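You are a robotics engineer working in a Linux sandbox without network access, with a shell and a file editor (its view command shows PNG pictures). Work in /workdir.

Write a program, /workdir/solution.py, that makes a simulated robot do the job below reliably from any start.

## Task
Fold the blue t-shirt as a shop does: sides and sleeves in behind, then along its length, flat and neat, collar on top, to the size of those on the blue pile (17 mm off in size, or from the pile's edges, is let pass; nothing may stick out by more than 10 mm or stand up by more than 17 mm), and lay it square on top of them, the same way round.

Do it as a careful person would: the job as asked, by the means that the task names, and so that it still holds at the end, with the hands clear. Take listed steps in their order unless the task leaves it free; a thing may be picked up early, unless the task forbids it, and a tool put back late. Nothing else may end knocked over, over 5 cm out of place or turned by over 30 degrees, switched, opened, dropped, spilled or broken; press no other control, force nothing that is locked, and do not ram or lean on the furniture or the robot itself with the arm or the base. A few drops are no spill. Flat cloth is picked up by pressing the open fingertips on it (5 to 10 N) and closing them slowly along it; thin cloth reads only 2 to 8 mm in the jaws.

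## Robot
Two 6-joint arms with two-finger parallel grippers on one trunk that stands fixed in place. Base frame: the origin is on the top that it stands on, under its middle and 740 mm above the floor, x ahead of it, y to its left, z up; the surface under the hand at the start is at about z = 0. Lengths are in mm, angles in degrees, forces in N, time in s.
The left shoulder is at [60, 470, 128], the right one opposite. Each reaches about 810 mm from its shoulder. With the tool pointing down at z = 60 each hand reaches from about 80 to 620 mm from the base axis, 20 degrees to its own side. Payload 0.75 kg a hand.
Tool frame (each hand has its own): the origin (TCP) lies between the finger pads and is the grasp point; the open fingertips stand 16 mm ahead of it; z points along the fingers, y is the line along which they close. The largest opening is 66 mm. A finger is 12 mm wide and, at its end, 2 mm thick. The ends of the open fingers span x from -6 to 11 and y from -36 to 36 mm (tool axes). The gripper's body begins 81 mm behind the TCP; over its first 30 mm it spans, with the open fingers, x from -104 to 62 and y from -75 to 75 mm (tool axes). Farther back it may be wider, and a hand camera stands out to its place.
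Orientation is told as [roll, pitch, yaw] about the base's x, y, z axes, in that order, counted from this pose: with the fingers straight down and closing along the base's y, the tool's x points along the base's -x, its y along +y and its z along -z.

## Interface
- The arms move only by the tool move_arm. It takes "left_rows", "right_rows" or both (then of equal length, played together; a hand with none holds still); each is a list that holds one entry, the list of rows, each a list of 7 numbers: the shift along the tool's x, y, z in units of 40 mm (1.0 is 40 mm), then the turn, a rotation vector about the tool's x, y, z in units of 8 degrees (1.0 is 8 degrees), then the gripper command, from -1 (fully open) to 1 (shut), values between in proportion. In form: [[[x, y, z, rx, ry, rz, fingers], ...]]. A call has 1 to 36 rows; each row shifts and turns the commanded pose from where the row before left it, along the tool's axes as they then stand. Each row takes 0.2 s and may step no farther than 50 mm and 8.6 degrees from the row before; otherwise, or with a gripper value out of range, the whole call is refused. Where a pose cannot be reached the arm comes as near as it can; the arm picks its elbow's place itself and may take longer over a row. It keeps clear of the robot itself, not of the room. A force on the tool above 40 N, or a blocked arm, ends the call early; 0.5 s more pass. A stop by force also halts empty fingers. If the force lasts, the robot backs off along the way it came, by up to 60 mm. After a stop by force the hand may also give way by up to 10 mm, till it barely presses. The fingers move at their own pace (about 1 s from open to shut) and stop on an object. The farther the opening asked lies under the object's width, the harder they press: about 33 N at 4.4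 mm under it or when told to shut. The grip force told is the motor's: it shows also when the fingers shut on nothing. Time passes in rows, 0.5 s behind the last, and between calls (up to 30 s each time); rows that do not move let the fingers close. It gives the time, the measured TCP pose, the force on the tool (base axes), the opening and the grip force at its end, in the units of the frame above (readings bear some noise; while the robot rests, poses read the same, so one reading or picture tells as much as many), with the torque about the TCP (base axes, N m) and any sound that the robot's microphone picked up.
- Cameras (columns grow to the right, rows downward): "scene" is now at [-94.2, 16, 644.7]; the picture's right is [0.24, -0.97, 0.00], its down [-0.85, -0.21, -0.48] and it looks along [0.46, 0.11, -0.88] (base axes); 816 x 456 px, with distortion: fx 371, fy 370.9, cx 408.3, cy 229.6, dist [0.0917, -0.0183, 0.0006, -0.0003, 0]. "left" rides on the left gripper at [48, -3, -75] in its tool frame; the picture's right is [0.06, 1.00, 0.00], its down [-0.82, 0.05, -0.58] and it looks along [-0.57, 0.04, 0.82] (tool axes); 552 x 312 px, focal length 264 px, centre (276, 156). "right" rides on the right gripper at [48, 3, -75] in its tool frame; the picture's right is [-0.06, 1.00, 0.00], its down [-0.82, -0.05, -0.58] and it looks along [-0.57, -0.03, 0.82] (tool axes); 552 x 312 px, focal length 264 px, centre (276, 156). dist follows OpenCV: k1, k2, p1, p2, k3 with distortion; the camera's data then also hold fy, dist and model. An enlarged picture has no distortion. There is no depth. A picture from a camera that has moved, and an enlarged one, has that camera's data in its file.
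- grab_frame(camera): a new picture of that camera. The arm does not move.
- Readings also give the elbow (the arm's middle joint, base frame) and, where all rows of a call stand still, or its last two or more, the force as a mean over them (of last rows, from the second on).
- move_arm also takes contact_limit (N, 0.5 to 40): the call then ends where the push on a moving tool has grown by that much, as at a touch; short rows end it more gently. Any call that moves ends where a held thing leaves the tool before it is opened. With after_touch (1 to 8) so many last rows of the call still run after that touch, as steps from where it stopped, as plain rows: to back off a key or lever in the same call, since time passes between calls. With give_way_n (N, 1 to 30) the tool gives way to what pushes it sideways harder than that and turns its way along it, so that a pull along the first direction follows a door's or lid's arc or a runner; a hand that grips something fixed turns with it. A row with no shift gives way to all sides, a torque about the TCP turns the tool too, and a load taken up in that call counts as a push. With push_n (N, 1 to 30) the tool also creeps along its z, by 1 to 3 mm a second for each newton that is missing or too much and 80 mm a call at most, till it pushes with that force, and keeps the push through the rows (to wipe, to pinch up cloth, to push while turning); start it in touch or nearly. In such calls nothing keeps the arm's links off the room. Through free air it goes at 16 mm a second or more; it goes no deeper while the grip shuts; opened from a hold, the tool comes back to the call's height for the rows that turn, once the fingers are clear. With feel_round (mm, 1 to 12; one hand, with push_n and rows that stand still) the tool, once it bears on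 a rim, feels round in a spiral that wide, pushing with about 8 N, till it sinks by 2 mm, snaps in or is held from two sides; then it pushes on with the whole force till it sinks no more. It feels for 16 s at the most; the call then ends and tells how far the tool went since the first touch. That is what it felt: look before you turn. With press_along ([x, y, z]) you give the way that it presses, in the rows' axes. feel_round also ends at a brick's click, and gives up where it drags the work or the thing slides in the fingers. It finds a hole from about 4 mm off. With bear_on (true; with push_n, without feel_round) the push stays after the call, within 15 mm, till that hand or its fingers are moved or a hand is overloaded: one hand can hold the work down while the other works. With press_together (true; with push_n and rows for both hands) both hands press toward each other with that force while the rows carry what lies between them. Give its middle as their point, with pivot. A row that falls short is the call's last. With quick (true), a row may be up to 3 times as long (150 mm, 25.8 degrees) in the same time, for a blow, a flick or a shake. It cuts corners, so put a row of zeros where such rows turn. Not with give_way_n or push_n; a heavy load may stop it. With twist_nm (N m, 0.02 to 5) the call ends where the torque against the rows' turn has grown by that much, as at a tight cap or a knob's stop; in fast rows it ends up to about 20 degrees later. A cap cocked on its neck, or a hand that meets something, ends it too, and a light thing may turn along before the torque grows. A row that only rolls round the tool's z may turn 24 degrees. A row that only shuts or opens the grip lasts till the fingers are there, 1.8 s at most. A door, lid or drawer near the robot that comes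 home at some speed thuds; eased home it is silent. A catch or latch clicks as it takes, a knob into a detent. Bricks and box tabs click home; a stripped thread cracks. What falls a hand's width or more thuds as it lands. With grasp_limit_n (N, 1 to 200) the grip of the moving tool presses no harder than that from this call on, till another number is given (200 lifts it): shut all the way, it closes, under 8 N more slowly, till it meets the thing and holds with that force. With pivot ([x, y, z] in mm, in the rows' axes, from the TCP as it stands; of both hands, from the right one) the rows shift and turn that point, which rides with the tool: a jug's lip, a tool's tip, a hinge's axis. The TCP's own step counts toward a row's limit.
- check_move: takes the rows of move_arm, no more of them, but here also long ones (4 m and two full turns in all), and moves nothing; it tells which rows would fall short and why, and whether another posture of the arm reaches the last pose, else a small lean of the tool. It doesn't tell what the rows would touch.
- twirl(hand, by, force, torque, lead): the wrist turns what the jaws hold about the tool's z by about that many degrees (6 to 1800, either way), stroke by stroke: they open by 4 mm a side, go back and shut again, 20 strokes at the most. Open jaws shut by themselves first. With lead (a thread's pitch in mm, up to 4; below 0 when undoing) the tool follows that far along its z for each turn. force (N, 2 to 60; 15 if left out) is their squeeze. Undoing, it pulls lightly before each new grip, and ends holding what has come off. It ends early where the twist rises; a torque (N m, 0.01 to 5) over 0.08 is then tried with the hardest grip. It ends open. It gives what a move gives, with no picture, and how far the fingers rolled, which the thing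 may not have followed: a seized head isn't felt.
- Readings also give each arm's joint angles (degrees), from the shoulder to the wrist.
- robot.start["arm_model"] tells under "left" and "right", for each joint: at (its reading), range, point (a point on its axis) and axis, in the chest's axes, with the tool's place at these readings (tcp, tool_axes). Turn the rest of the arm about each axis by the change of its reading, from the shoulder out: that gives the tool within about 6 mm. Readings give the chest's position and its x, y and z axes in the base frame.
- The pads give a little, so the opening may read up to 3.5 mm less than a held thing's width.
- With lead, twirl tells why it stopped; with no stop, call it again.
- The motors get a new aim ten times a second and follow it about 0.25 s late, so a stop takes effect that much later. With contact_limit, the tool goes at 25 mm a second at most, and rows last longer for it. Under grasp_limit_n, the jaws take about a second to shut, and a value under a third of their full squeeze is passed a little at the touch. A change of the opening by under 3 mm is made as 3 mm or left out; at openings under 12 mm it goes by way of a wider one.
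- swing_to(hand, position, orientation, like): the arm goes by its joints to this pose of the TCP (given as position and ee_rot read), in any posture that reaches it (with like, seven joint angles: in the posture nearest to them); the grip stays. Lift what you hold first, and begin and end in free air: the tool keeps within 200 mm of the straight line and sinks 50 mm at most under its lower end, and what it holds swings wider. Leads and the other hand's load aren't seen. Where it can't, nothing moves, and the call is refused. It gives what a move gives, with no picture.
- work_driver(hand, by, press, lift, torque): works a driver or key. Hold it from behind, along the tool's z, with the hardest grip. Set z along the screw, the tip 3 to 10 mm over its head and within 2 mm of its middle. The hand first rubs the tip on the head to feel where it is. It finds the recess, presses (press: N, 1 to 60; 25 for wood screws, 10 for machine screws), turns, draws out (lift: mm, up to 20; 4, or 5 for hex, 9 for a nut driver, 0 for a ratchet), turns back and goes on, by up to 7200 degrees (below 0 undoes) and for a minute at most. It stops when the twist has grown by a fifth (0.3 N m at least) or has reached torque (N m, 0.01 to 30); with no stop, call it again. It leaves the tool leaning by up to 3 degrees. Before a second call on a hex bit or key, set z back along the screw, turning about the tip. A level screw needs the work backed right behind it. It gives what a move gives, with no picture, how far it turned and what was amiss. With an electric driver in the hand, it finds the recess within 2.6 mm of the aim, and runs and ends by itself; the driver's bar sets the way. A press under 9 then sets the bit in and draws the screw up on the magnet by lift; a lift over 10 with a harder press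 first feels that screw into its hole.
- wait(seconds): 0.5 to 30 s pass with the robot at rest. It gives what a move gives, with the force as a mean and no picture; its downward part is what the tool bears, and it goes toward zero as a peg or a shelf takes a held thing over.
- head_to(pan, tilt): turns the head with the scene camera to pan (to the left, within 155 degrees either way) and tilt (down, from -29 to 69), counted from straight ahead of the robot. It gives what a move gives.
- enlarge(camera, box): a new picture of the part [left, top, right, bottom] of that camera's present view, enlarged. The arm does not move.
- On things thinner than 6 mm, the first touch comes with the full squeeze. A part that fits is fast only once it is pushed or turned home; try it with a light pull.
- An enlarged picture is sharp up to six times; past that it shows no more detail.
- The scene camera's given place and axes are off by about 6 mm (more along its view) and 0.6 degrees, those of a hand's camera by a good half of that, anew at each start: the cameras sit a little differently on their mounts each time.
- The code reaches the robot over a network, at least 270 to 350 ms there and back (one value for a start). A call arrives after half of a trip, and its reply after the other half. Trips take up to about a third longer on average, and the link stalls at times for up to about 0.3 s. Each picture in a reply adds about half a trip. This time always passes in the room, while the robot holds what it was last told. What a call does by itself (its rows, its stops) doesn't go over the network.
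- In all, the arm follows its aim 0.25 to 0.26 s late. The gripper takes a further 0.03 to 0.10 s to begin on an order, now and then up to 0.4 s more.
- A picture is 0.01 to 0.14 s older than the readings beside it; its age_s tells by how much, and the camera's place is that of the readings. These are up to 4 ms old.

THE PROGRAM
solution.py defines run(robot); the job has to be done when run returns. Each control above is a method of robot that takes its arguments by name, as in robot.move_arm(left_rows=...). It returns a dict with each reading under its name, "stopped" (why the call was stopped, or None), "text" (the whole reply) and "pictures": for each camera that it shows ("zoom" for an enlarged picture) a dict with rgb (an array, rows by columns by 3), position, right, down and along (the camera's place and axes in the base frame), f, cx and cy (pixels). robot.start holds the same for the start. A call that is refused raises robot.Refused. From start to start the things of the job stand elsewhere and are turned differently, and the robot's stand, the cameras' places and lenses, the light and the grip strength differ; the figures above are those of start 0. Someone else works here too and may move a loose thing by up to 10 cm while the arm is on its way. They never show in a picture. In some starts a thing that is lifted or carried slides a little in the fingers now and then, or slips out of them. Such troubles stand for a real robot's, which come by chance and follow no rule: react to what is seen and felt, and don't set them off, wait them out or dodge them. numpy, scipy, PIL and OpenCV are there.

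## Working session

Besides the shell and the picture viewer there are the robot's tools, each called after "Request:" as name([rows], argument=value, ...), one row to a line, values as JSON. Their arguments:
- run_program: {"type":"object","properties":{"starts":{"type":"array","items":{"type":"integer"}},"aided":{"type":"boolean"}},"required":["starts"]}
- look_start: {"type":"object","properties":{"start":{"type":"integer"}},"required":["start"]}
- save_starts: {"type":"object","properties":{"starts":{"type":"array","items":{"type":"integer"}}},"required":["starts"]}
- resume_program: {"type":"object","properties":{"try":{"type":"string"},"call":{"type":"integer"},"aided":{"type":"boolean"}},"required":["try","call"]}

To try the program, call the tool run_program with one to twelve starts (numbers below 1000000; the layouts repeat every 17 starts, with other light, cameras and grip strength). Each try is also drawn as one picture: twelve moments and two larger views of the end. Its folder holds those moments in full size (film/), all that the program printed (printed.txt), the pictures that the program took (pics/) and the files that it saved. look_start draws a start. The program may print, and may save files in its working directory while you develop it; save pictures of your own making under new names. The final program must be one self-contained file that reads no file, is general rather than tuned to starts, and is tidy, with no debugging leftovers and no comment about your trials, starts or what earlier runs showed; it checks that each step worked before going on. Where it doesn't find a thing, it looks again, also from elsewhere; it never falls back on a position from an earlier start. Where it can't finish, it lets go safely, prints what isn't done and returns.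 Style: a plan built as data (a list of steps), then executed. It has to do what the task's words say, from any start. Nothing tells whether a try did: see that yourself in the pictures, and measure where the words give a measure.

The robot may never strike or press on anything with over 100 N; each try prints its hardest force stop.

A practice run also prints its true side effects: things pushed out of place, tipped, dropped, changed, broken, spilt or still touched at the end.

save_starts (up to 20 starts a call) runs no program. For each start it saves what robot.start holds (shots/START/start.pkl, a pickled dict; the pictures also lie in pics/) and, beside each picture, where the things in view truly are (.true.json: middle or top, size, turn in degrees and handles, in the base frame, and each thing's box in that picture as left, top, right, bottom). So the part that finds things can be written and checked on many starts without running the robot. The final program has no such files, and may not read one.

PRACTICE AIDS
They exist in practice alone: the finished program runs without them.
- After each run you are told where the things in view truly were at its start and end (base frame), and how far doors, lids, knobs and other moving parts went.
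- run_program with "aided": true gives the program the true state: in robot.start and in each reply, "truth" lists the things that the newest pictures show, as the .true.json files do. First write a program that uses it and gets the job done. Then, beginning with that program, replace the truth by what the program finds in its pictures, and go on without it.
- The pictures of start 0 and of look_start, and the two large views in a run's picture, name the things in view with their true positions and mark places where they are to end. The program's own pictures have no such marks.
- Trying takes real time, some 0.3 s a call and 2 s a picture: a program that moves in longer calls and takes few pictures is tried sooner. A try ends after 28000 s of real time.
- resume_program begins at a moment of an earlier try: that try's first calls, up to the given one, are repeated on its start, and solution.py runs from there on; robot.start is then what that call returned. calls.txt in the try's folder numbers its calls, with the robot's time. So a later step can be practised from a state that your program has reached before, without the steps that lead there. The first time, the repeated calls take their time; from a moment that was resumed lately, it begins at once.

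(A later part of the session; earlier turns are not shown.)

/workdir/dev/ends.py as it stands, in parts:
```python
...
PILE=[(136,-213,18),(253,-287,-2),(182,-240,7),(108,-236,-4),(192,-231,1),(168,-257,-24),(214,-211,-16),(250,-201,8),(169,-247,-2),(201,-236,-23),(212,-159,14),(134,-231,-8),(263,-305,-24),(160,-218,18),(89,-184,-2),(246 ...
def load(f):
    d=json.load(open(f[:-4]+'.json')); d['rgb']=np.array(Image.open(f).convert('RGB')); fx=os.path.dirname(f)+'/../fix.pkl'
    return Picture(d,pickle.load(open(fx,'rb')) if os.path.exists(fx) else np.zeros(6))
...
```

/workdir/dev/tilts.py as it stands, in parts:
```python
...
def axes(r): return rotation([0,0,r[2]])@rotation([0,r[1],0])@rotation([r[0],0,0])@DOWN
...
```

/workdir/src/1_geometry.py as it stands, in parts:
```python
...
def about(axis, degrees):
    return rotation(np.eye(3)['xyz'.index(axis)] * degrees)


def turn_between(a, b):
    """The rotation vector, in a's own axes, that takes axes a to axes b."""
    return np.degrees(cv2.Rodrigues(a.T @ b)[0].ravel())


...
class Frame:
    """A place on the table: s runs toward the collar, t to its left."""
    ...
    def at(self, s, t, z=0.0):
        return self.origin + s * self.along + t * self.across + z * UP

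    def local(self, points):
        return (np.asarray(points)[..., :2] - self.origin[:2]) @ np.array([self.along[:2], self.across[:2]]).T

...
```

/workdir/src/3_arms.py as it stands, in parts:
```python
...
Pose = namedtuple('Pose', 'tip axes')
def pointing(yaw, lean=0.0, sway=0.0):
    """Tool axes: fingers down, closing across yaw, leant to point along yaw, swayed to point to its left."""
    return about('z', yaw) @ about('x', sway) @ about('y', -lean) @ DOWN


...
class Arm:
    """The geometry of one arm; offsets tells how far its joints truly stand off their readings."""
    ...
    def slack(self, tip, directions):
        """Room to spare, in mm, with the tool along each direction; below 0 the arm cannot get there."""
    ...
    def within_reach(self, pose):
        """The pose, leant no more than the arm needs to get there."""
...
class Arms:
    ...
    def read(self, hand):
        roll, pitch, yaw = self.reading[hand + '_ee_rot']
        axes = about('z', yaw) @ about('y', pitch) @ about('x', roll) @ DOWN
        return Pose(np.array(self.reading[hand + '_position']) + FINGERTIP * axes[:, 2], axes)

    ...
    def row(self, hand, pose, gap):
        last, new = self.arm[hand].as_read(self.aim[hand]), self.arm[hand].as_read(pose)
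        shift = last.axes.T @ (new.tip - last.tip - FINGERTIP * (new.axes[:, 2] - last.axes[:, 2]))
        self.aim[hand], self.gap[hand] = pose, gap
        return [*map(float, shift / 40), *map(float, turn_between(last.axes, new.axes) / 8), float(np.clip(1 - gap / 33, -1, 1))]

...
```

View /tmp/t.png

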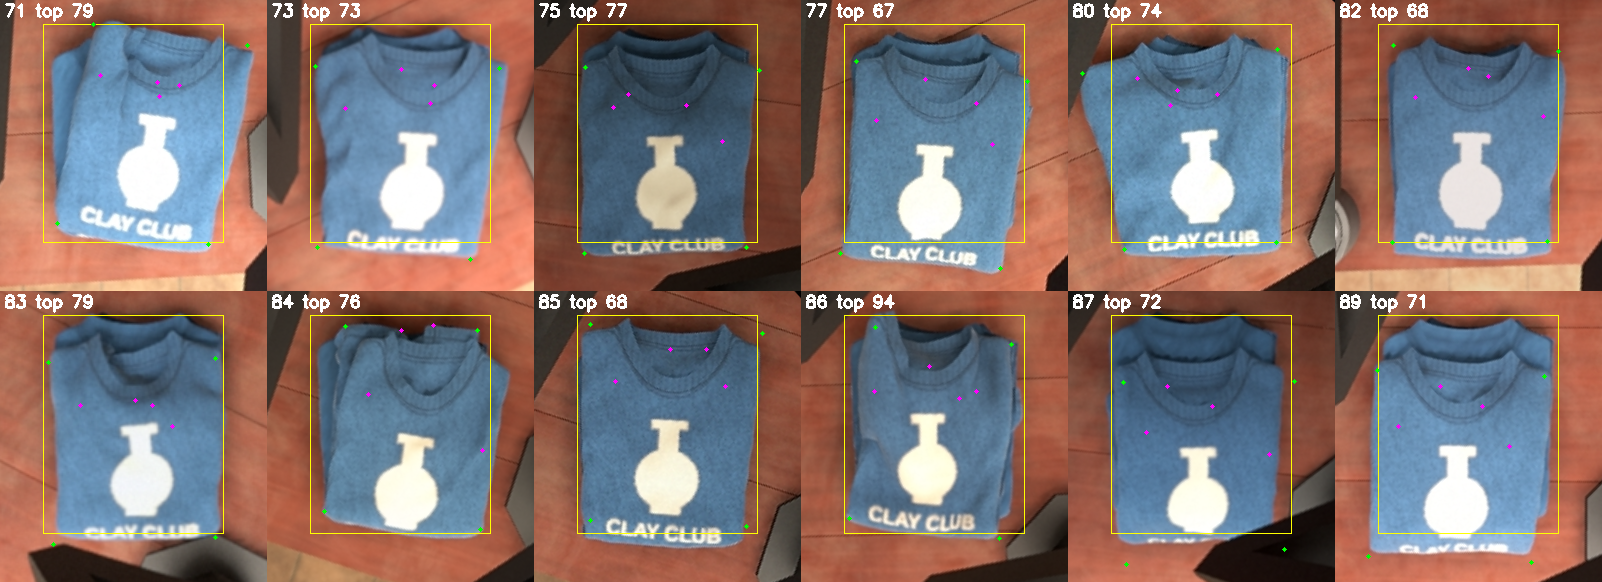

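```bash
cd /workdir && python3 dev/sides.py 021 71 73 75 77 80 82 83 84 85 86 87 89 | cut -c1-140; cat > dev/track.py <<'E'
"""track.py run starts: true neck / corners / centre in the pile frame at each late picture"""
import sys,pickle,numpy as np
exec(open('/workdir/src/1_geometry.py').read())
for s in sys.argv[2:]:
    raw=pickle.load(open(f'/workdir/runs/{sys.argv[1]}_start{s}/raw.pkl','rb')); T=[r[3]['truth'] for r in raw if len(r[3].get('truth',[]))>2][-1]
    P=max([t for t in T if t['name'].startswith('folded')],key=lambda t:t['centre'][2]); F=Frame(P['centre'],P['yaw']+90); last=''; on=False; out=[]
    for name,tag,kw,r in raw:
        if name=='move_arm' and tag not in('arrive','park','overhead'): last=tag
        on|=last=='carry'; t=[t for t in r.get('truth',[]) if t['name']=='blue t-shirt']
        if on and t and name in('enlarge','grab_frame') and (not out or not out[-1].startswith(last)):
            t=t[0]; out.append(f"{last} n%+d%+d c%+d%+d h%+d%+d"%(*F.local(np.array(t['neck'])),*F.local(np.array(t['centre'])),*F.local(np.array(t['own_corners']))[:2].mean(0)))
    print(s,' | '.join(out))
E
python3 dev/track.py 021 71 73 75 77 80 82 83 84 85 86 87 89; COLS=8 CELL=1.4 FAR=170 python3 dev/ends.py 021 -5,-4,-3,-1 71 84 85 82
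```

```text
 71 w 151 171 174 barrel L +8 R +1 | hang hemL  -7 hemR +28 slvR +27 slvL +45 neck -25 | end  -12  +47  +35  +40 neck -44 | fold 158 flare L
 73 w 151 170 169 barrel L +8 R +2 | hang hemL  -7 hemR +22 slvR +26 slvL +17 neck  -9 | end   +1  +41  +15  +30 neck -20 | fold 161 flare L
 75 w 153 172 175 barrel L +7 R +1 | hang hemL +24 hemR +20 slvR +11 slvL  +5 neck  -1 | end  +40  +17  +10   +8 neck  -3 | fold 171 flare L
 77 w 165 167 171 barrel L -0 R -1 | hang hemL  -1 hemR +25 slvR  -2 slvL  +7 neck  +6 | end  -20  +55  +14   -7 neck -24 | fold 167 flare L
 80 w 150 169 177 barrel L +4 R +2 | hang hemL +16 hemR +28 slvR +24 slvL +38 neck  +7 | end  +81  +13  +36  +87 neck +17 | fold 160 flare L
 82 w 158 168 166 barrel L +5 R +1 | hang hemL -12 hemR +12 slvR +13 slvL  +2 neck -12 | end   -1   +8   +9   +2 neck -10 | fold 163 flare L
 83 w 157 175 175 barrel L +8 R +1 | hang hemL  -8 hemR +18 slvR +26 slvL +13 neck +18 | end   +1  +14   +8  +18 neck +15 | fold 170 flare L
 84 w 155 164 165 barrel L +3 R +1 | hang hemL  -0 hemR +10 slvR  +5 slvL  -3 neck  +8 | end   +3  +33  +21   -9 neck -32 | fold 164 flare L
 85 w 153 173 172 barrel L +8 R +3 | hang hemL  +0 hemR +18 slvR  +4 slvL +15 neck +13 | end   +9  +37  +10   +7 neck -13 | fold 164 flare L
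 86 w 153 162 161 barrel L +4 R +1 | hang hemL  +1 hemR +23 slvR +14 slvL +17 neck +20 | end   +0  +50  +14  +14 neck  -1 | fold 158 flare L
 87 w 163 173 167 barrel L +8 R -0 | hang hemL  +6 hemR +15 slvR +20 slvL  -4 neck -20 | end  +30   +5   +0   +8 neck  +3 | fold 166 flare L
 89 w 167 174 171 barrel L +4 R +1 | hang hemL  -5 hemR +15 slvR  +2 slvL  +9 neck  -4 | end   -2  +19  +12   +7 neck -16 | fold 171 flare L
avg w 156 170 170 barrel L +6 R +1 | hang hemL  +1 hemR +19 slvR +14 slvL +14 neck  +0 | end  +11  +28  +15  +17 neck -11 | fold 164 flare L
71 carry n+146-25 c+124+0 h+96-18 | lay n+121-15 c+30-2 h+75-18 | open n+122-16 c+29-6 h+77-21 | drag n+107-39 c-1-12 h+47-33 | up n+103-42 c-6-13 h+48-34 | pat n+110-45 c-5-14 h+52-36
73 carry n+128+0 c+124+2 h+102-18 | lay n+93-3 c-9+1 h+69-15 | up n+78-17 c-25-1 h+61-22 | pat n+81-15 c-27+0 h+59-18
75 carry n+126+14 c+124+11 h+110+10 | lay n+91-9 c-8-1 h+51+3 | up n+68-2 c-33+0 h+33+7 | pat n+74+0 c-33+0 h+35+10
77 carry n+132+17 c+120+5 h+102-9 | lay n+96+2 c-8+1 h+63-11 | up n+71-7 c-38+0 h+41-18 | pat n+73-5 c-40+2 h+44-17
80 carry n+120+54 c+102+41 h+84+27 | lay n+93+23 c-14+16 h+45+24 | up n+87+19 c-22+15 h+43+23 | pat n+86+16 c-22+15 h+49+25
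82 carry n+131-6 c+126+2 h+109-9 | lay n+121+2 c+33-1 h+92-6 | open n+121+2 c+31-4 h+92-7 | drag n+101-7 c-2-5 h+61-12 | up n+86-13 c-15-5 h+60-13 | pat n+95-6 c-14-5 h+64-10
83 carry n+130+16 c+126+3 h+99-9 | lay n+87+10 c-8-1 h+38-11 | up n+61+17 c-33+0 h+26-10 | pat n+64+12 c-35+1 h+23-10
84 carry n+135+26 c+125+8 h+109+6 | lay n+143+35 c+82+7 h+112+0 | open n+143+32 c+83+1 h+112+0 | drag n+98-7 c-1-7 h+98-13 | up n+85-16 c-12-9 h+97-16 | pat n+84-20 c-12-10 h+101-17
85 carry n+132+27 c+124+11 h+99+0 | lay n+126+9 c+32+3 h+94-12 | open n+126+9 c+30+1 h+94-13 | drag n+113-9 c+1-2 h+76-20 | up n+108-12 c-5-3 h+77-19 | pat n+110-14 c-5-4 h+79-21
86 carry n+150+30 c+124+11 h+89+0 | lay n+87+25 c-7+3 h+55-15 | up n+83+13 c-17+3 h+48-19 | pat n+83+13 c-17+4 h+48-19
87 carry n+140-12 c+124+2 h+108+9 | lay n+91-11 c-10-2 h+64+7 | up n+54-7 c-53-4 h+30+8 | pat n+53-1 c-55-1 h+29+12
89 carry n+124+7 c+120+13 h+105+1 | lay n+91+6 c-13+5 h+51+1 | up n+62-9 c-47-3 h+30-8 | pat n+60+7 c-53+11 h+29+7
```

View /tmp/t.png

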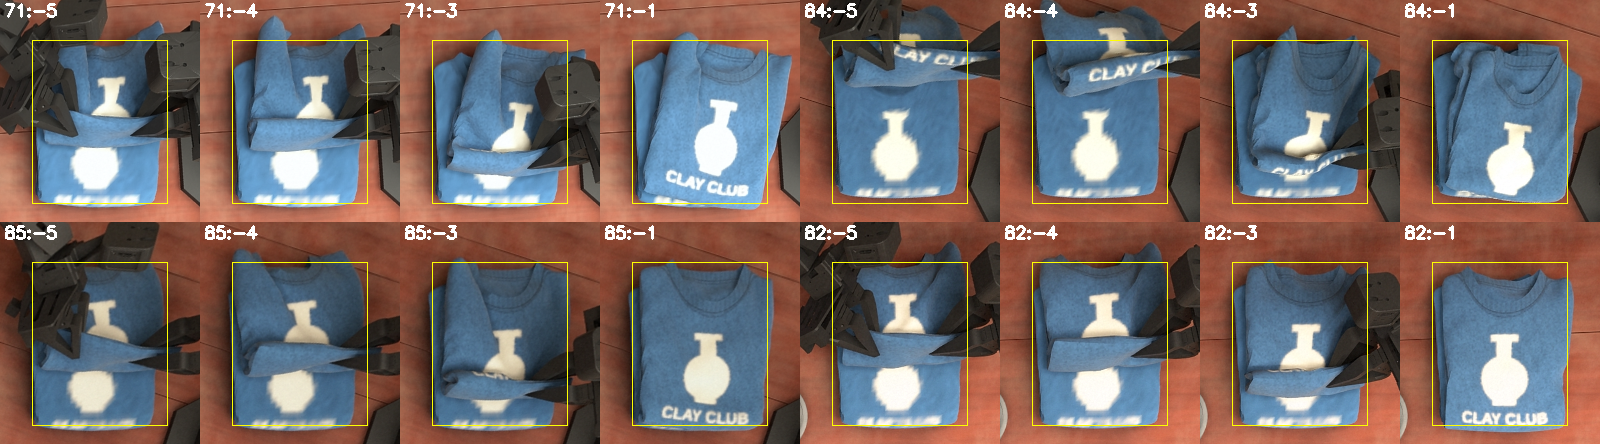

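```bash
cd /workdir && cat > dev/devi.py <<'E'
import sys,numpy as np
sys.argv=sys.argv[:1]
exec(open('/workdir/dev/ends.py').read().split("if __name__")[0]); exec(open('/workdir/src/3_arms.py').read())
L=Arm('left'); Rr=Arm('right')
for k,P in enumerate(PILE):
    C=Frame(P[:2],P[2]); row=[]
    for s,z in ((112,165),(25,85),(-55,21)):
        p=Pose(C.at(s,48,42+z),pointing(C.yaw-90,48)); g=L.within_reach(p); v=about('z',C.yaw).T@p.axes@turn_between(p.axes,g.axes)
        row.append('s%+4.0f t%+4.0f z%+4.0f %s'%(*v,'  ' if L.slack(g.tip,g.axes[None,:,2])[0]>-3 else 'XX'))
    for s,z in ((112,165),(25,85),(-55,21)):
        p=Pose(C.at(s,-32,42+z),pointing(C.yaw+90,39)); g=Rr.within_reach(p); row.append('%2.0f'%np.linalg.norm(turn_between(p.axes,g.axes)))
    print('%2d'%k,' | '.join(row))
E
python3 dev/devi.py; H=300 CROP=0.38,0.05,0.8,0.85 python3 dev/at.py 021 carry scene 71 73 75 77 80 82 83 84 85 86 87 89
```

```text
 0 s  +1 t  +1 z  -1    | s  +4 t +18 z -20    | s  -1 t +35 z -39    |  0 |  0 |  7
 1 s -21 t -12 z +13    | s  -4 t  -3 z  +3    | s  +0 t  +2 z  -2    |  0 |  0 |  2
 2 s  +0 t  +0 z  +0    | s  +1 t  +3 z  -4    | s  -3 t +18 z -20    |  0 |  0 |  8
 3 s  +0 t  +0 z  +0    | s  -2 t +10 z -11    | s  -7 t +27 z -30    |  0 | 10 | 20
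 4 s  +0 t  +0 z  +0    | s  +0 t  +0 z  +0    | s  -1 t +12 z -14    |  0 |  0 |  7
 5 s -19 t -15 z +17    | s  -4 t  -1 z  +1    | s  -1 t  -0 z  +0    |  0 | 13 | 17
 6 s  -9 t  -8 z  +8    | s  +0 t  +0 z  +0    | s  +0 t  +0 z  +0    |  0 |  0 |  3
 7 s  +0 t  +0 z  +0    | s  +0 t  +0 z  +0    | s  +1 t  +5 z  -6    |  0 |  0 |  0
 8 s  -2 t  -2 z  +3    | s  +0 t  +1 z  -1    | s  -3 t +15 z -17    |  0 |  0 | 14
 9 s -20 t -12 z +13    | s  -0 t  -1 z  +1    | s  +0 t  +0 z  +0    |  0 |  0 |  7
10 s  +0 t  +0 z  +0    | s  +0 t  +0 z  +0    | s  +3 t +14 z -16    |  0 |  0 |  0
11 s  +0 t  -1 z  +1    | s  -0 t  +2 z  -2    | s  -8 t +17 z -19    |  0 |  6 | 15
12 s -37 t -34 z +37 XX | s -16 t -18 z +20    | s  -4 t  -4 z  +4    |  0 |  0 | 10
13 s  +0 t  +0 z  +0    | s  +3 t +13 z -15    | s  +3 t +30 z -33    |  0 |  0 |  3
14 s  +0 t  +0 z  +0    | s  -2 t +12 z -14    | s  -9 t +31 z -34    |  0 |  0 | 20
15 s  +0 t  +0 z  +0    | s  +3 t  +7 z  -8    | s  -4 t +22 z -24    |  0 |  0 |  0
16 s  +3 t +13 z -15    | s  +3 t +31 z -34    | s  +1 t +53 z -59 XX |  0 |  0 | 16
```

View /tmp/t.png

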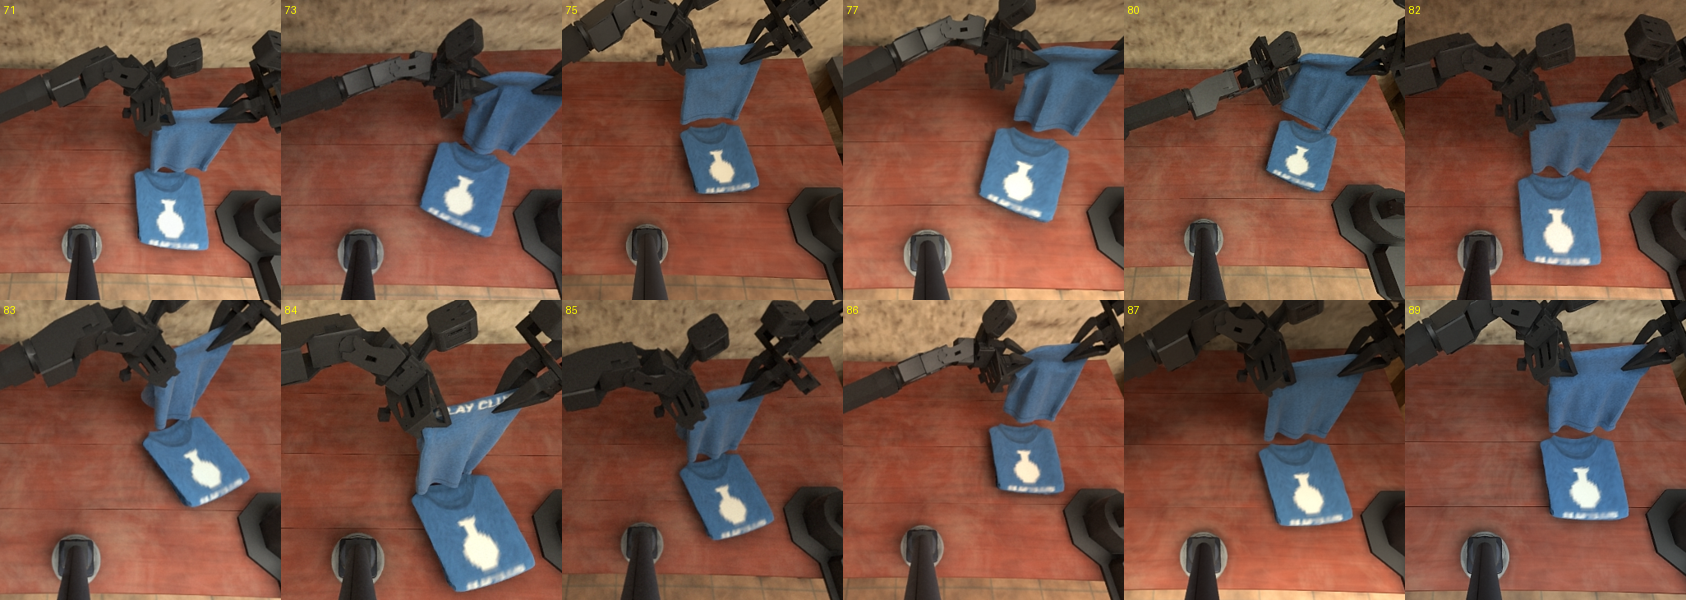

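```bash
cd /workdir && cat dev/carry.py; python3 - <<'E'
import pickle
raw=pickle.load(open('runs/021_start89/raw.pkl','rb'))
print([(i,n,t) for i,(n,t,k,r) in enumerate(raw) if i>80])
E
sed -n '84,100p' runs/021_start89/calls.txt; grep -E '^(held|strip|short)' runs/021_start89/log.txt
```

```text
"""prints the calibration of an earlier try as a literal, for resumed practice"""
import sys,re,pickle,numpy as np
d='/workdir/runs/'+sys.argv[1]; L=open(d+'/log.txt').read().split('\n')
t=[l for l in L if l.startswith('tune')][0]; v=re.findall(r'\[[^\]]*\]',t)
p=[l for l in L if l.startswith('pile')][0]; c=re.findall(r'\[[^\]]*\]',p)[0]; yaw=p.split(']')[1].split()[0]
print(f"\nKNOWN = dict(left={v[1]}, right={v[2]}, fix={np.round(pickle.load(open(d+'/fix.pkl','rb')),2).tolist()}, pile=({c}, {yaw}))")
[(81, 'move_arm', 'firm'), (82, 'grab_frame', 'firm'), (83, 'grab_frame', 'firm'), (84, 'move_arm', 'lift'), (85, 'move_arm', 'arrive'), (86, 'move_arm', 'arrive'), (87, 'enlarge', 'arrive'), (88, 'move_arm', 'carry'), (89, 'move_arm', 'arrive'), (90, 'move_arm', 'arrive'), (91, 'grab_frame', 'arrive'), (92, 'move_arm', 'lay'), (93, 'move_arm', 'arrive'), (94, 'move_arm', 'arrive'), (95, 'enlarge', 'arrive'), (96, 'move_arm', 'open'), (97, 'move_arm', 'up'), (98, 'move_arm', 'park'), (99, 'enlarge', 'park'), (100, 'grab_frame', 'park'), (101, 'move_arm', 'pat'), (102, 'move_arm', 'pat'), (103, 'move_arm', 'pat'), (104, 'move_arm', 'pat'), (105, 'move_arm', 'overhead'), (106, 'grab_frame', 'overhead'), (107, 'move_arm', 'park'), (108, 'enlarge', 'park'), (109, 'grab_frame', 'park')]
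84 148.7 s move_arm
85 150.1 s move_arm
86 151.1 s move_arm
87 151.4 s enlarge
88 154.6 s move_arm
89 155.8 s move_arm
90 156.9 s move_arm
91 157.2 s grab_frame
92 160.8 s move_arm
93 162.0 s move_arm
94 163.1 s move_arm
95 163.4 s enlarge
96 169.4 s move_arm
97 171.2 s move_arm
98 175.2 s move_arm
99 175.6 s enlarge
100 176.0 s grab_frame
held {'left': [401.2, -87.1], 'right': [18.7, -74.2]}
strip: o=[120.1, 90.3] yaw=-0.1 L=443 w0=167 w1=177 out=3 skew=-12
held {'left': [209.6, 33.7], 'right': [211.4, -32.9]} fold 208.9378654493878
short 0 start 124 aside 8 C [196.7, -222.5, 0.0] 1.1899209513425433 free 172.40739775570353
```

```bash
cd /workdir; ls; wc -l src/*.py; cat build.sh; cat src/1_geometry.py
```

```text
build.sh
dev
pics
runs
shots
solution.py
src
start0
   92 src/1_geometry.py
  199 src/2_vision.py
  219 src/3_arms.py
  177 src/4_job.py
   95 src/5_exp.py
    7 src/5_pat.py
  789 total
cat src/1_geometry.py src/2_vision.py src/3_arms.py src/4_job.py src/5_${1:-exp}.py > solution.py
[ -n "$2" ] && python3 dev/carry.py $2 >> solution.py
true
from collections import namedtuple

import cv2
import numpy as np
from scipy.spatial import cKDTree

UP = np.array([0.0, 0.0, 1.0])
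LEVEL = np.array([1.0, 1.0, 0.0])


# ---------------------------------------------------------------- geometry

def rotation(degrees):
    return cv2.Rodrigues(np.radians(np.asarray(degrees, float)))[0]


def about(axis, degrees):
    return rotation(np.eye(3)['xyz'.index(axis)] * degrees)


def turn_between(a, b):
    """The rotation vector, in a's own axes, that takes axes a to axes b."""
    return np.degrees(cv2.Rodrigues(a.T @ b)[0].ravel())


def heading(angle):
    return np.array([np.cos(np.radians(angle)), np.sin(np.radians(angle)), 0.0])


def bearing(vector):
    return float(np.degrees(np.arctan2(vector[1], vector[0])))


def wrap(angle):
    return (angle + 180) % 360 - 180


class Frame:
    """A place on the table: s runs toward the collar, t to its left."""

    def __init__(self, origin, yaw):
        self.origin = np.array([origin[0], origin[1], 0.0])
        self.yaw = float(wrap(yaw))
        self.along, self.across = heading(yaw), heading(yaw + 90)

    def at(self, s, t, z=0.0):
        return self.origin + s * self.along + t * self.across + z * UP

    def local(self, points):
        return (np.asarray(points)[..., :2] - self.origin[:2]) @ np.array([self.along[:2], self.across[:2]]).T

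    def moved(self, s=0.0, t=0.0, turn=0.0):
        return Frame(self.at(s, t), self.yaw + turn)


BASE = Frame((0, 0), 0)


class Outline:
    """A closed polygon that tells how far points lie off it."""

    def __init__(self, corners):
        points, normals = [], []
        for a, b in zip(corners, np.roll(corners, -1, axis=0)):
            length = max(np.linalg.norm(b - a), 1e-6)
            count = int(length / 2) + 1
            points.append(a + (np.arange(count)[:, None] + 0.5) / count * (b - a))
            normals.append(np.tile([a[1] - b[1], b[0] - a[0]], (count, 1)) / length)
        self.points, self.normals = np.vstack(points), np.vstack(normals)
        self.tree = cKDTree(self.points)

    def distance(self, points):
        return self.tree.query(points)[0]

    def fit(self, place, spread, noise=1.0, rounds=12, worth=40):
        """The numbers x, each about spread in size, for which the points place(x) lie on the outline.

        All the points together count as much as worth independent ones."""
        spread = np.asarray(spread, float)
        x = np.zeros(len(spread))
        for tolerance in np.geomspace(20, 2, rounds):
            points = place(x * spread)
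            distance, nearest = self.tree.query(points)
            normal = self.normals[nearest]
            weight = 1 / noise / np.hypot(1, distance / noise / tolerance) ** 2
            miss = ((points - self.points[nearest]) * normal).sum(1) * weight
            slope = np.array([((place((x + 0.01 * e) * spread) - points) * normal).sum(1) * weight / 0.01
                              for e in np.eye(len(x))])
            share = min(1.0, worth / len(points))
            x -= np.linalg.solve(share * slope @ slope.T + np.eye(len(x)), share * slope @ miss + x)
        return x * spread
```

```bash
cd /workdir; cat src/2_vision.py
```

```text
# ---------------------------------------------------------------- vision

HALF_SHIRT = [(0, 167), (262, 167), (248, 204), (338, 258), (397, 165), (417, 120), (436, 68), (450, 54), (438, 30)]
SHIRT = np.array(HALF_SHIRT + [(434, 0)] + [(s, -t) for s, t in HALF_SHIRT[::-1]], float)


class Picture:
    """A picture with its camera; fix shifts and turns the camera, in its own axes."""

    def __init__(self, data, fix=np.zeros(6)):
        self.data, self.rgb = data, np.ascontiguousarray(data['rgb'])
        axes = np.array([data['right'], data['down'], data['along']], float).T
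        self.position = np.asarray(data['position'], float) + axes @ fix[:3]
        self.axes = axes @ rotation(fix[3:])
        self.focal = np.array([data['f'], data.get('fy') or data['f']], float)
        self.centre = np.array([data['cx'], data['cy']], float)

    def project(self, points):
        ray = (points - self.position) @ self.axes
        flat = ray[..., :2] / np.maximum(ray[..., 2:], 1e-3)
        if self.data.get('dist') is not None:
            k1, k2 = self.data['dist'][:2]
            r2 = np.minimum((flat ** 2).sum(-1, keepdims=True), 4.0)
            flat = flat * (1 + r2 * (k1 + r2 * k2))
        return self.centre + self.focal * flat

    def rays(self, pixels):
        """For a picture without distortion."""
        return np.c_[(pixels - self.centre) / self.focal, np.ones(len(pixels))] @ self.axes.T


def meet_plane(position, rays, z):
    return position[:2] + rays[:, :2] * (z - position[2]) / np.minimum(rays[:, 2:], -1e-3)


def grown(mask, pixels):
    size = 2 * max(1, int(round(pixels))) + 1
    return cv2.dilate(mask.astype(np.uint8), np.ones((size, size), np.uint8)) > 0


def smooth(rgb, blur):
    return cv2.GaussianBlur(rgb.astype(np.float32), (0, 0), blur)


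def blueness(rgb):
    return (rgb[..., 2] - rgb[..., 0]) / (rgb[..., 2] + rgb[..., 0] + 20)


def colours(rgb, blur=0.8):
    """Masks of blue cloth, of the cream print on it and of the wooden top."""
    rgb = smooth(rgb, blur)
    red, green, tint = rgb[..., 0], rgb[..., 1], blueness(rgb)
    deep = ~grown(tint < 0.1, 1)
    cloth = (tint > -0.08) & grown(deep, 3)
    wood = (tint < -0.2) & (green < 0.75 * red)
    level = np.median(green[deep]) if deep.any() else 255
    return cloth, (red > 1.25 * level) & (green > 0.85 * red), wood


class TopView:
    """A picture redrawn as seen from straight above a level plane; rows run along s, columns along t."""

    def __init__(self, picture, frame, span_s, span_t, z, cell):
        self.frame, self.cell = frame, cell
        self.s, self.t = np.arange(*span_s, cell), np.arange(*span_t, cell)
        pixels = picture.project(frame.at(self.s[:, None, None], self.t[None, :, None], z))
        self.rgb = cv2.remap(picture.rgb, pixels.astype(np.float32), None, cv2.INTER_LINEAR)
        self.cloth, self.print, self.wood = colours(self.rgb)

    def points(self, rows, cols):
        return self.frame.at(self.s[0] + self.cell * rows[:, None], self.t[0] + self.cell * cols[:, None])[:, :2]

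    def patches(self, least=12000):
        """The pieces of blue cloth, largest first."""
        mask = self.cloth | (self.print & grown(self.cloth, 12 / self.cell))
        mask = ~grown(~grown(mask, 1), 1)
        contours = cv2.findContours(mask.astype(np.uint8), cv2.RETR_EXTERNAL, cv2.CHAIN_APPROX_NONE)[0]
        found = [Patch(self, c) for c in contours if cv2.contourArea(c) * self.cell ** 2 > least]
        return sorted(found, key=lambda patch: -patch.area)


class Patch:
    """A piece of blue cloth: its points, those of its print, and its edge (free where wood lies beside it)."""

    def __init__(self, view, contour):
        mask = cv2.drawContours(np.zeros(view.cloth.shape, np.uint8), [contour], -1, 1, -1) > 0
        cols, rows = contour[:, 0].T
        self.area = mask.sum() * view.cell ** 2
        self.body = view.points(*np.nonzero(mask))
        self.print = view.points(*np.nonzero(mask & view.print))
        self.centre = self.body.mean(0)
        self.edge = view.points(rows, cols)
        self.free = grown(view.wood, 6 / view.cell)[rows, cols]
        cols, rows = cv2.approxPolyDP(contour, 1.0, True)[:, 0].T
        self.corners = view.points(rows, cols)


def fit_shape(points, shape, frame, rounds=12):
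    """Moves frame till the points lie on shape; gives it and the mean miss."""
    middle = shape.points.mean(0)

    def moved(x):
        return frame.moved(*(middle + x[:2]), x[2]).moved(*-middle)

    found = moved(shape.fit(lambda x: moved(x).local(points), (60, 60, 20), rounds=rounds))
    return found, float(np.minimum(shape.distance(found.local(points)), 30).mean())


def fit_open_shirt(patch):
    shape, points = Outline(SHIRT), patch.edge[patch.free]
    tries = [fit_shape(points[::10], shape, Frame(patch.centre, yaw).moved(-227), 8) for yaw in range(0, 360, 30)]
    return fit_shape(points[::3], shape, min(tries, key=lambda fit: fit[1])[0])


def scene_fix(picture, patch, frame, z):
    """The shift and turn of the scene camera that give the open shirt its true shape."""
    edge = patch.edge[patch.free][::3]
    rays = (np.c_[edge, np.full(len(edge), z)] - picture.position) @ picture.axes

    def place(fix):
        fixed = Picture(picture.data, fix)
        return frame.local(meet_plane(fixed.position, rays @ fixed.axes.T, z))

    return Outline(SHIRT).fit(place, (5, 5, 9, 0.6, 0.6, 0.6), noise=0.7)


def cloth_edge(rgb):
    """The places in a picture, finer than a pixel, where blue cloth meets the wooden top."""
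    cloth, _, wood = colours(rgb, 1.0)
    level, near = blueness(smooth(rgb, 1.0)) + 0.03, (grown(wood, 3) & grown(cloth, 2))[:-1, :-1]
    found = []
    for step, beside in (((0, 1), level[1:, :-1]), ((1, 0), level[:-1, 1:])):
        rows, cols = np.nonzero(near & (level[:-1, :-1] * beside < 0))
        share = level[rows, cols] / (level[rows, cols] - beside[rows, cols])
        found.append(np.c_[cols, rows] + np.outer(share, step))
    return np.vstack(found)


class Panel:
    """A shirt with its sides folded in. Its frame lies at the middle of the end without the collar."""

    def __init__(self, patch, yaw):
        self.patch = patch
        frame = Frame(patch.centre, yaw)
        for _ in range(3):
            s, left, right = self.sides(frame)
            slope, offset = line_through(s, (left + right) / 2)
            frame = frame.moved(0, offset, np.degrees(np.arctan(slope)))
        edge = frame.local(patch.edge)
        near = edge[(edge[:, 0] < 0) & (abs(edge[:, 1]) < 0.35 * np.median(left - right))]
        self.skew, start = line_through(near[:, 1], near[:, 0])
        self.frame = frame.moved(start)
        self.edge = self.frame.local(patch.edge)
        self.length = self.edge[:, 0].max()
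        s, left, right = self.sides(self.frame)
        self.taper, self.base_width = line_through(s, left - right)
        self.width = self.width_at(self.length / 2)
        self.sticks_out = float((abs(self.edge[:, 1]) - self.width_at(self.edge[:, 0]) / 2).max())

    def sides(self, frame):
        edge = frame.local(self.patch.edge)
        stations = np.arange(edge[:, 0].min() + 25, edge[:, 0].max() - 40, 6.0)
        cuts = [edge[abs(edge[:, 0] - s) < 3, 1] for s in stations]
        return stations, np.array([cut.max() for cut in cuts]), np.array([cut.min() for cut in cuts])

    def width_at(self, s):
        return self.base_width + self.taper * s

    def corner(self, side, back, inset):
        """The point that lies inset from a side (+1 is left) and back from the collar end."""
        beside = self.edge[abs(self.edge[:, 0] - (self.length - 25 - back)) < 20, 1]
        t = side * (np.median(side * beside[side * beside > 30]) - inset)
        return self.edge[abs(self.edge[:, 1] - t) < 2, 0].max() - back, t


def line_through(x, y):
    """Slope and offset of a line that ignores stray points."""
    weight = np.ones(len(x))
    for _ in range(6):
        slope, offset = np.polyfit(x, y, 1, w=weight)
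        weight = 1 / np.hypot(1, (y - slope * x - offset) / 2)
    return float(slope), float(offset)


def collar_bearing(patch):
    """The way from the lettering to the top of the picture printed on a shirt."""
    spread = patch.print - patch.print.mean(0)
    yaws = np.arange(0, 180, 2)
    cells = set(map(tuple, np.round(spread / 4).astype(int)))
    mirrored = []
    for yaw in yaws:
        across = heading(yaw + 90)[:2]
        image = spread[::7] - 2 * np.outer(spread[::7] @ across, across)
        mirrored.append(sum(cell in cells for cell in map(tuple, np.round(image / 4).astype(int))))
    yaw = yaws[np.argmax(mirrored)]
    s, t = Frame((0, 0), yaw).local(spread).T
    return float(yaw if s[abs(t) > 0.65 * abs(t).max()].mean() < 0 else yaw - 180)
```

```bash
cd /workdir; cat src/3_arms.py
```

```text
# ---------------------------------------------------------------- arms

HANDS = ('left', 'right')
SIDE = {'left': 1, 'right': -1}
DOWN = np.diag([-1.0, 1.0, -1.0])
FINGERTIP, WRIST_TO_TIP, UPPER_ARM, FOREARM = 16.0, 215.7, 305.9, 300.0
SHOULDER = {hand: np.array([60.0, 470.0 * SIDE[hand], 128.0]) for hand in HANDS}

Pose = namedtuple('Pose', 'tip axes')


def pointing(yaw, lean=0.0, sway=0.0):
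    """Tool axes: fingers down, closing across yaw, leant to point along yaw, swayed to point to its left."""
    return about('z', yaw) @ about('x', sway) @ about('y', -lean) @ DOWN


def between(a, b, share):
    return Pose(a.tip + share * (b.tip - a.tip), a.axes @ rotation(share * turn_between(a.axes, b.axes)))


def raised(pose, height):
    return Pose(pose.tip + height * UP, pose.axes)


def tool_directions():
    a, b = (grid.ravel() for grid in np.meshgrid(*[np.arange(-100, 100.1, 2.5)] * 2))
    tilt = np.hypot(a, b)
    scale = np.sin(np.radians(tilt)) / np.maximum(tilt, 1e-9)
    return np.c_[a * scale, b * scale, -np.cos(np.radians(tilt))][tilt <= 100]


DIRECTIONS = tool_directions()


def arm_angles(wrist):
    """For wrists, counted from the shoulder: the arm's bearing, and the upper arm's and forearm's angles from upright."""
    x, y, z = wrist.T
    span = np.clip(np.linalg.norm(wrist, axis=-1), 60, 605)
    upper = np.arctan2(np.hypot(x, y), z) - np.arccos((UPPER_ARM ** 2 + span ** 2 - FOREARM ** 2) / (2 * UPPER_ARM * span))
    lower = upper + np.pi - np.arccos((UPPER_ARM ** 2 + FOREARM ** 2 - span ** 2) / (2 * UPPER_ARM * FOREARM))
    return np.arctan2(y, x), upper, lower


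class Arm:
    """The geometry of one arm; offsets tells how far its joints truly stand off their readings."""

    def __init__(self, hand, offsets=np.zeros(6)):
        self.side, self.shoulder, self.offsets = SIDE[hand], SHOULDER[hand], offsets

    def joints(self, pose):
        swing, upper, lower = np.degrees(arm_angles(pose.tip - WRIST_TO_TIP * pose.axes[:, 2] - self.shoulder))
        wrist = (about('z', swing) @ about('y', lower)).T @ pose.axes
        roll, twist = bearing(wrist[:, 2]), bearing(wrist[2] * (-1, 1, 1))
        return np.array([swing, upper, lower - upper, roll, np.degrees(np.arccos(np.clip(wrist[2, 2], -1, 1))), twist])

    def forward(self, joints):
        swing, upper, elbow, roll, bend, twist = joints
        first = about('z', swing) @ about('y', upper)
        second = first @ about('y', elbow)
        axes = second @ about('z', roll) @ about('y', bend) @ about('z', twist)
        return Pose(self.shoulder + UPPER_ARM * first[:, 2] + FOREARM * second[:, 2] + WRIST_TO_TIP * axes[:, 2], axes)

    def bent(self, pose, by):
        joints = self.joints(pose)
        before, after = self.forward(joints), self.forward(joints + by)
        return Pose(pose.tip + after.tip - before.tip, after.axes)

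    def truly(self, read):
        return self.bent(read, self.offsets)

    def as_read(self, pose):
        return self.bent(pose, -self.offsets)

    def slack(self, tip, directions):
        """Room to spare, in mm, with the tool along each direction; below 0 the arm cannot get there."""
        wrist = tip - directions * WRIST_TO_TIP - self.shoulder
        out, stretch = np.hypot(wrist[:, 0], wrist[:, 1]), np.linalg.norm(wrist, axis=1)
        swing, upper, lower = arm_angles(wrist)
        forward = np.cos(swing) * directions[:, 0] + np.sin(swing) * directions[:, 1]
        bend = np.degrees(np.arccos(np.clip(np.sin(lower) * forward + np.cos(lower) * directions[:, 2], -1, 1)))
        droop = np.degrees(np.arctan2(forward, directions[:, 2]) % (2 * np.pi) - lower)
        swing, upper = np.degrees(swing) - self.offsets[0], np.degrees(upper) - self.offsets[1]
        return np.min([595 - stretch, stretch - 170, out - 120, 3 * (120 - bend), 2 * (droop - 10), 5 * (79 - upper),
                       np.radians(74.5 + self.side * swing) * out], axis=0)

    def reaches(self, pose):
        return self.slack(pose.tip, pose.axes[None, :, 2])[0] >= 0

    def within_reach(self, pose):
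        """The pose, leant no more than the arm needs to get there."""
        if self.reaches(pose):
            return pose
        direction = pose.axes[:, 2]
        best = DIRECTIONS[np.argmax(DIRECTIONS @ direction + 0.2 * np.minimum(self.slack(pose.tip, DIRECTIONS), 0))]
        axis = np.cross(direction, best)
        sine = max(np.linalg.norm(axis), 1e-9)
        return Pose(pose.tip, rotation(axis / sine * np.degrees(np.arctan2(sine, direction @ best))) @ pose.axes)

    def pinch_pose(self, spot, yaw, lean):
        """A reachable pose near the wanted yaw and lean in which both fingertips touch down beside the spot."""
        options = [(turn, tilt) for turn in range(-45, 46, 3) for tilt in range(-36, 49, 3)]
        axes = np.array([pointing(yaw + turn, tilt) for turn, tilt in options])
        room = np.min([self.slack(spot + z * UP, axes[:, :, 2]) for z in (-12, 45)], axis=0) - 6
        cost = np.array([2 * abs(turn) + abs(tilt - lean) for turn, tilt in options]) - 20 * np.minimum(room, 0)
        best = np.argmin(cost)
        return Pose(spot - (2.5 + 5 * np.tanh(options[best][1] / 10)) * axes[best][:, 0], axes[best])


Sighting = namedtuple('Sighting', 'hand joints camera rays noise')


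def sighting(hand, read, picture, outline, z):
    """The rays from a hand's camera to the cloth's edge near the outline, in the tool's axes; None if it shows little."""
    rays = picture.rays(cloth_edge(picture.rgb))
    rays /= np.linalg.norm(rays, axis=1, keepdims=True)
    rays = rays[rays[:, 2] < -0.4]
    span = (z - picture.position[2]) / rays[:, 2]
    near = np.flatnonzero(outline.distance(meet_plane(picture.position, rays, z)) < 25 + 0.12 * span)
    if len(near) < 80:
        return None
    near = near[::len(near) // 150 + 1]
    return Sighting(hand, Arm(hand).joints(read), (picture.position - read.tip) @ read.axes, rays[near] @ read.axes,
                    0.5 + 0.003 * span[near] / -rays[near, 2])


def calibrate(sightings, outline, z):
    """Both arms with their joints' offsets, the frame in which the outline truly lies, and the share of rays that fit."""
    first = {'left': 3, 'right': 15}
    arm_spread = [1.5, 1, 1, 3, 2.5, 3] + [2.2] * 3 + [0.2] * 3

    def place(x):
        points = []
        for seen in sightings:
            offsets, mount = x[first[seen.hand]:][:12].reshape(2, 6)
            tip, axes = Arm(seen.hand).forward(seen.joints + offsets)
            points.append(meet_plane(tip + axes @ (seen.camera + mount[:3]), seen.rays @ (axes @ rotation(mount[3:])).T, z))
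        return Frame(x[:2], x[2]).local(np.vstack(points))

    noise = np.concatenate([seen.noise for seen in sightings])
    x = outline.fit(place, [8, 8, 0.6] + 2 * arm_spread, noise, rounds=24, worth=15 * len(sightings))
    arms = {hand: Arm(hand, x[first[hand]:][:6]) for hand in HANDS}
    return arms, Frame(x[:2], x[2]), float(np.mean(outline.distance(place(x)) < 2.5 * noise))


class Arms:
    """Moves the fingertips of both hands through true poses."""

    def __init__(self, robot):
        self.robot, self.reading = robot, robot.start
        self.gap = {hand: self.opening(hand) for hand in HANDS}
        self.use({hand: Arm(hand) for hand in HANDS})

    def use(self, arms):
        self.arm, self.aim = arms, {}
        self.take_stock(HANDS)

    def read(self, hand):
        roll, pitch, yaw = self.reading[hand + '_ee_rot']
        axes = about('z', yaw) @ about('y', pitch) @ about('x', roll) @ DOWN
        return Pose(np.array(self.reading[hand + '_position']) + FINGERTIP * axes[:, 2], axes)

    def pose(self, hand):
        return self.arm[hand].truly(self.read(hand))

    def opening(self, hand):
        return self.reading[hand + '_gripper_width']

    def take_stock(self, hands):
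        """Counts the next moves from where the hands have come to rest."""
        for hand in hands:
            self.aim[hand] = self.pose(hand)

    def play(self, tracks, **how):
        """Runs equally long lists of (pose, gap), a row for each."""
        count = len(next(iter(tracks.values())))
        for first in range(0, count, 36):
            rows = {hand + '_rows': [[self.row(hand, *item) for item in track[first:first + 36]]]
                    for hand, track in tracks.items()}
            self.reading = self.robot.move_arm(**rows, **how)
            log_move(self, tracks)  # DEV
            if self.reading['stopped'] or 'out of reach' in self.reading['text']:
                self.take_stock(tracks)
                return False
        return True

    def row(self, hand, pose, gap):
        last, new = self.arm[hand].as_read(self.aim[hand]), self.arm[hand].as_read(pose)
        shift = last.axes.T @ (new.tip - last.tip - FINGERTIP * (new.axes[:, 2] - last.axes[:, 2]))
        self.aim[hand], self.gap[hand] = pose, gap
        return [*map(float, shift / 40), *map(float, turn_between(last.axes, new.axes) / 8), float(np.clip(1 - gap / 33, -1, 1))]

    def travel(self, paths, step=30.0, gap=None):
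        """Takes the hands together through equally long lists of poses, leaning the tools where they must."""
        keys = {hand: [self.aim[hand]] for hand in paths}
        for hand, path in paths.items():
            for a, b in zip([self.aim[hand]] + path, path):
                keys[hand] += [self.arm[hand].within_reach(between(a, b, share)) for share in (0.25, 0.5, 0.75, 1.0)]
        effort = np.max([[max(np.linalg.norm(b.tip - a.tip) / step, np.linalg.norm(turn_between(a.axes, b.axes)) / 7.5, 1e-4)
                          for a, b in zip(path, path[1:])] for path in keys.values()], axis=0)
        clock = np.r_[0, np.cumsum(effort)]
        marks = np.interp(np.linspace(0, clock[-1], int(np.ceil(clock[-1])) + 1)[1:], clock, np.arange(len(clock)))
        starts = np.minimum(marks.astype(int), len(effort) - 1)
        return self.play({hand: [(between(path[i], path[i + 1], mark - i), self.gap[hand] if gap is None else gap)
                                 for i, mark in zip(starts, marks)] for hand, path in keys.items()})

    def arrive(self, goals, within=2.5, tries=3):
        """Makes up for what the soft joints left short of the goals."""
        for _ in range(tries):
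            self.take_stock(goals)
            off = {hand: [goal] for hand, goal in goals.items() if np.linalg.norm(goal.tip - self.aim[hand].tip) > within}
            if not off:
                return True
            self.travel(off, 15)
        self.take_stock(goals)
        return False

    def shift(self, shifts, step=30.0, gap=None):
        return self.travel({hand: [Pose(self.aim[hand].tip + by, self.aim[hand].axes)] for hand, by in shifts.items()}, step, gap)
```

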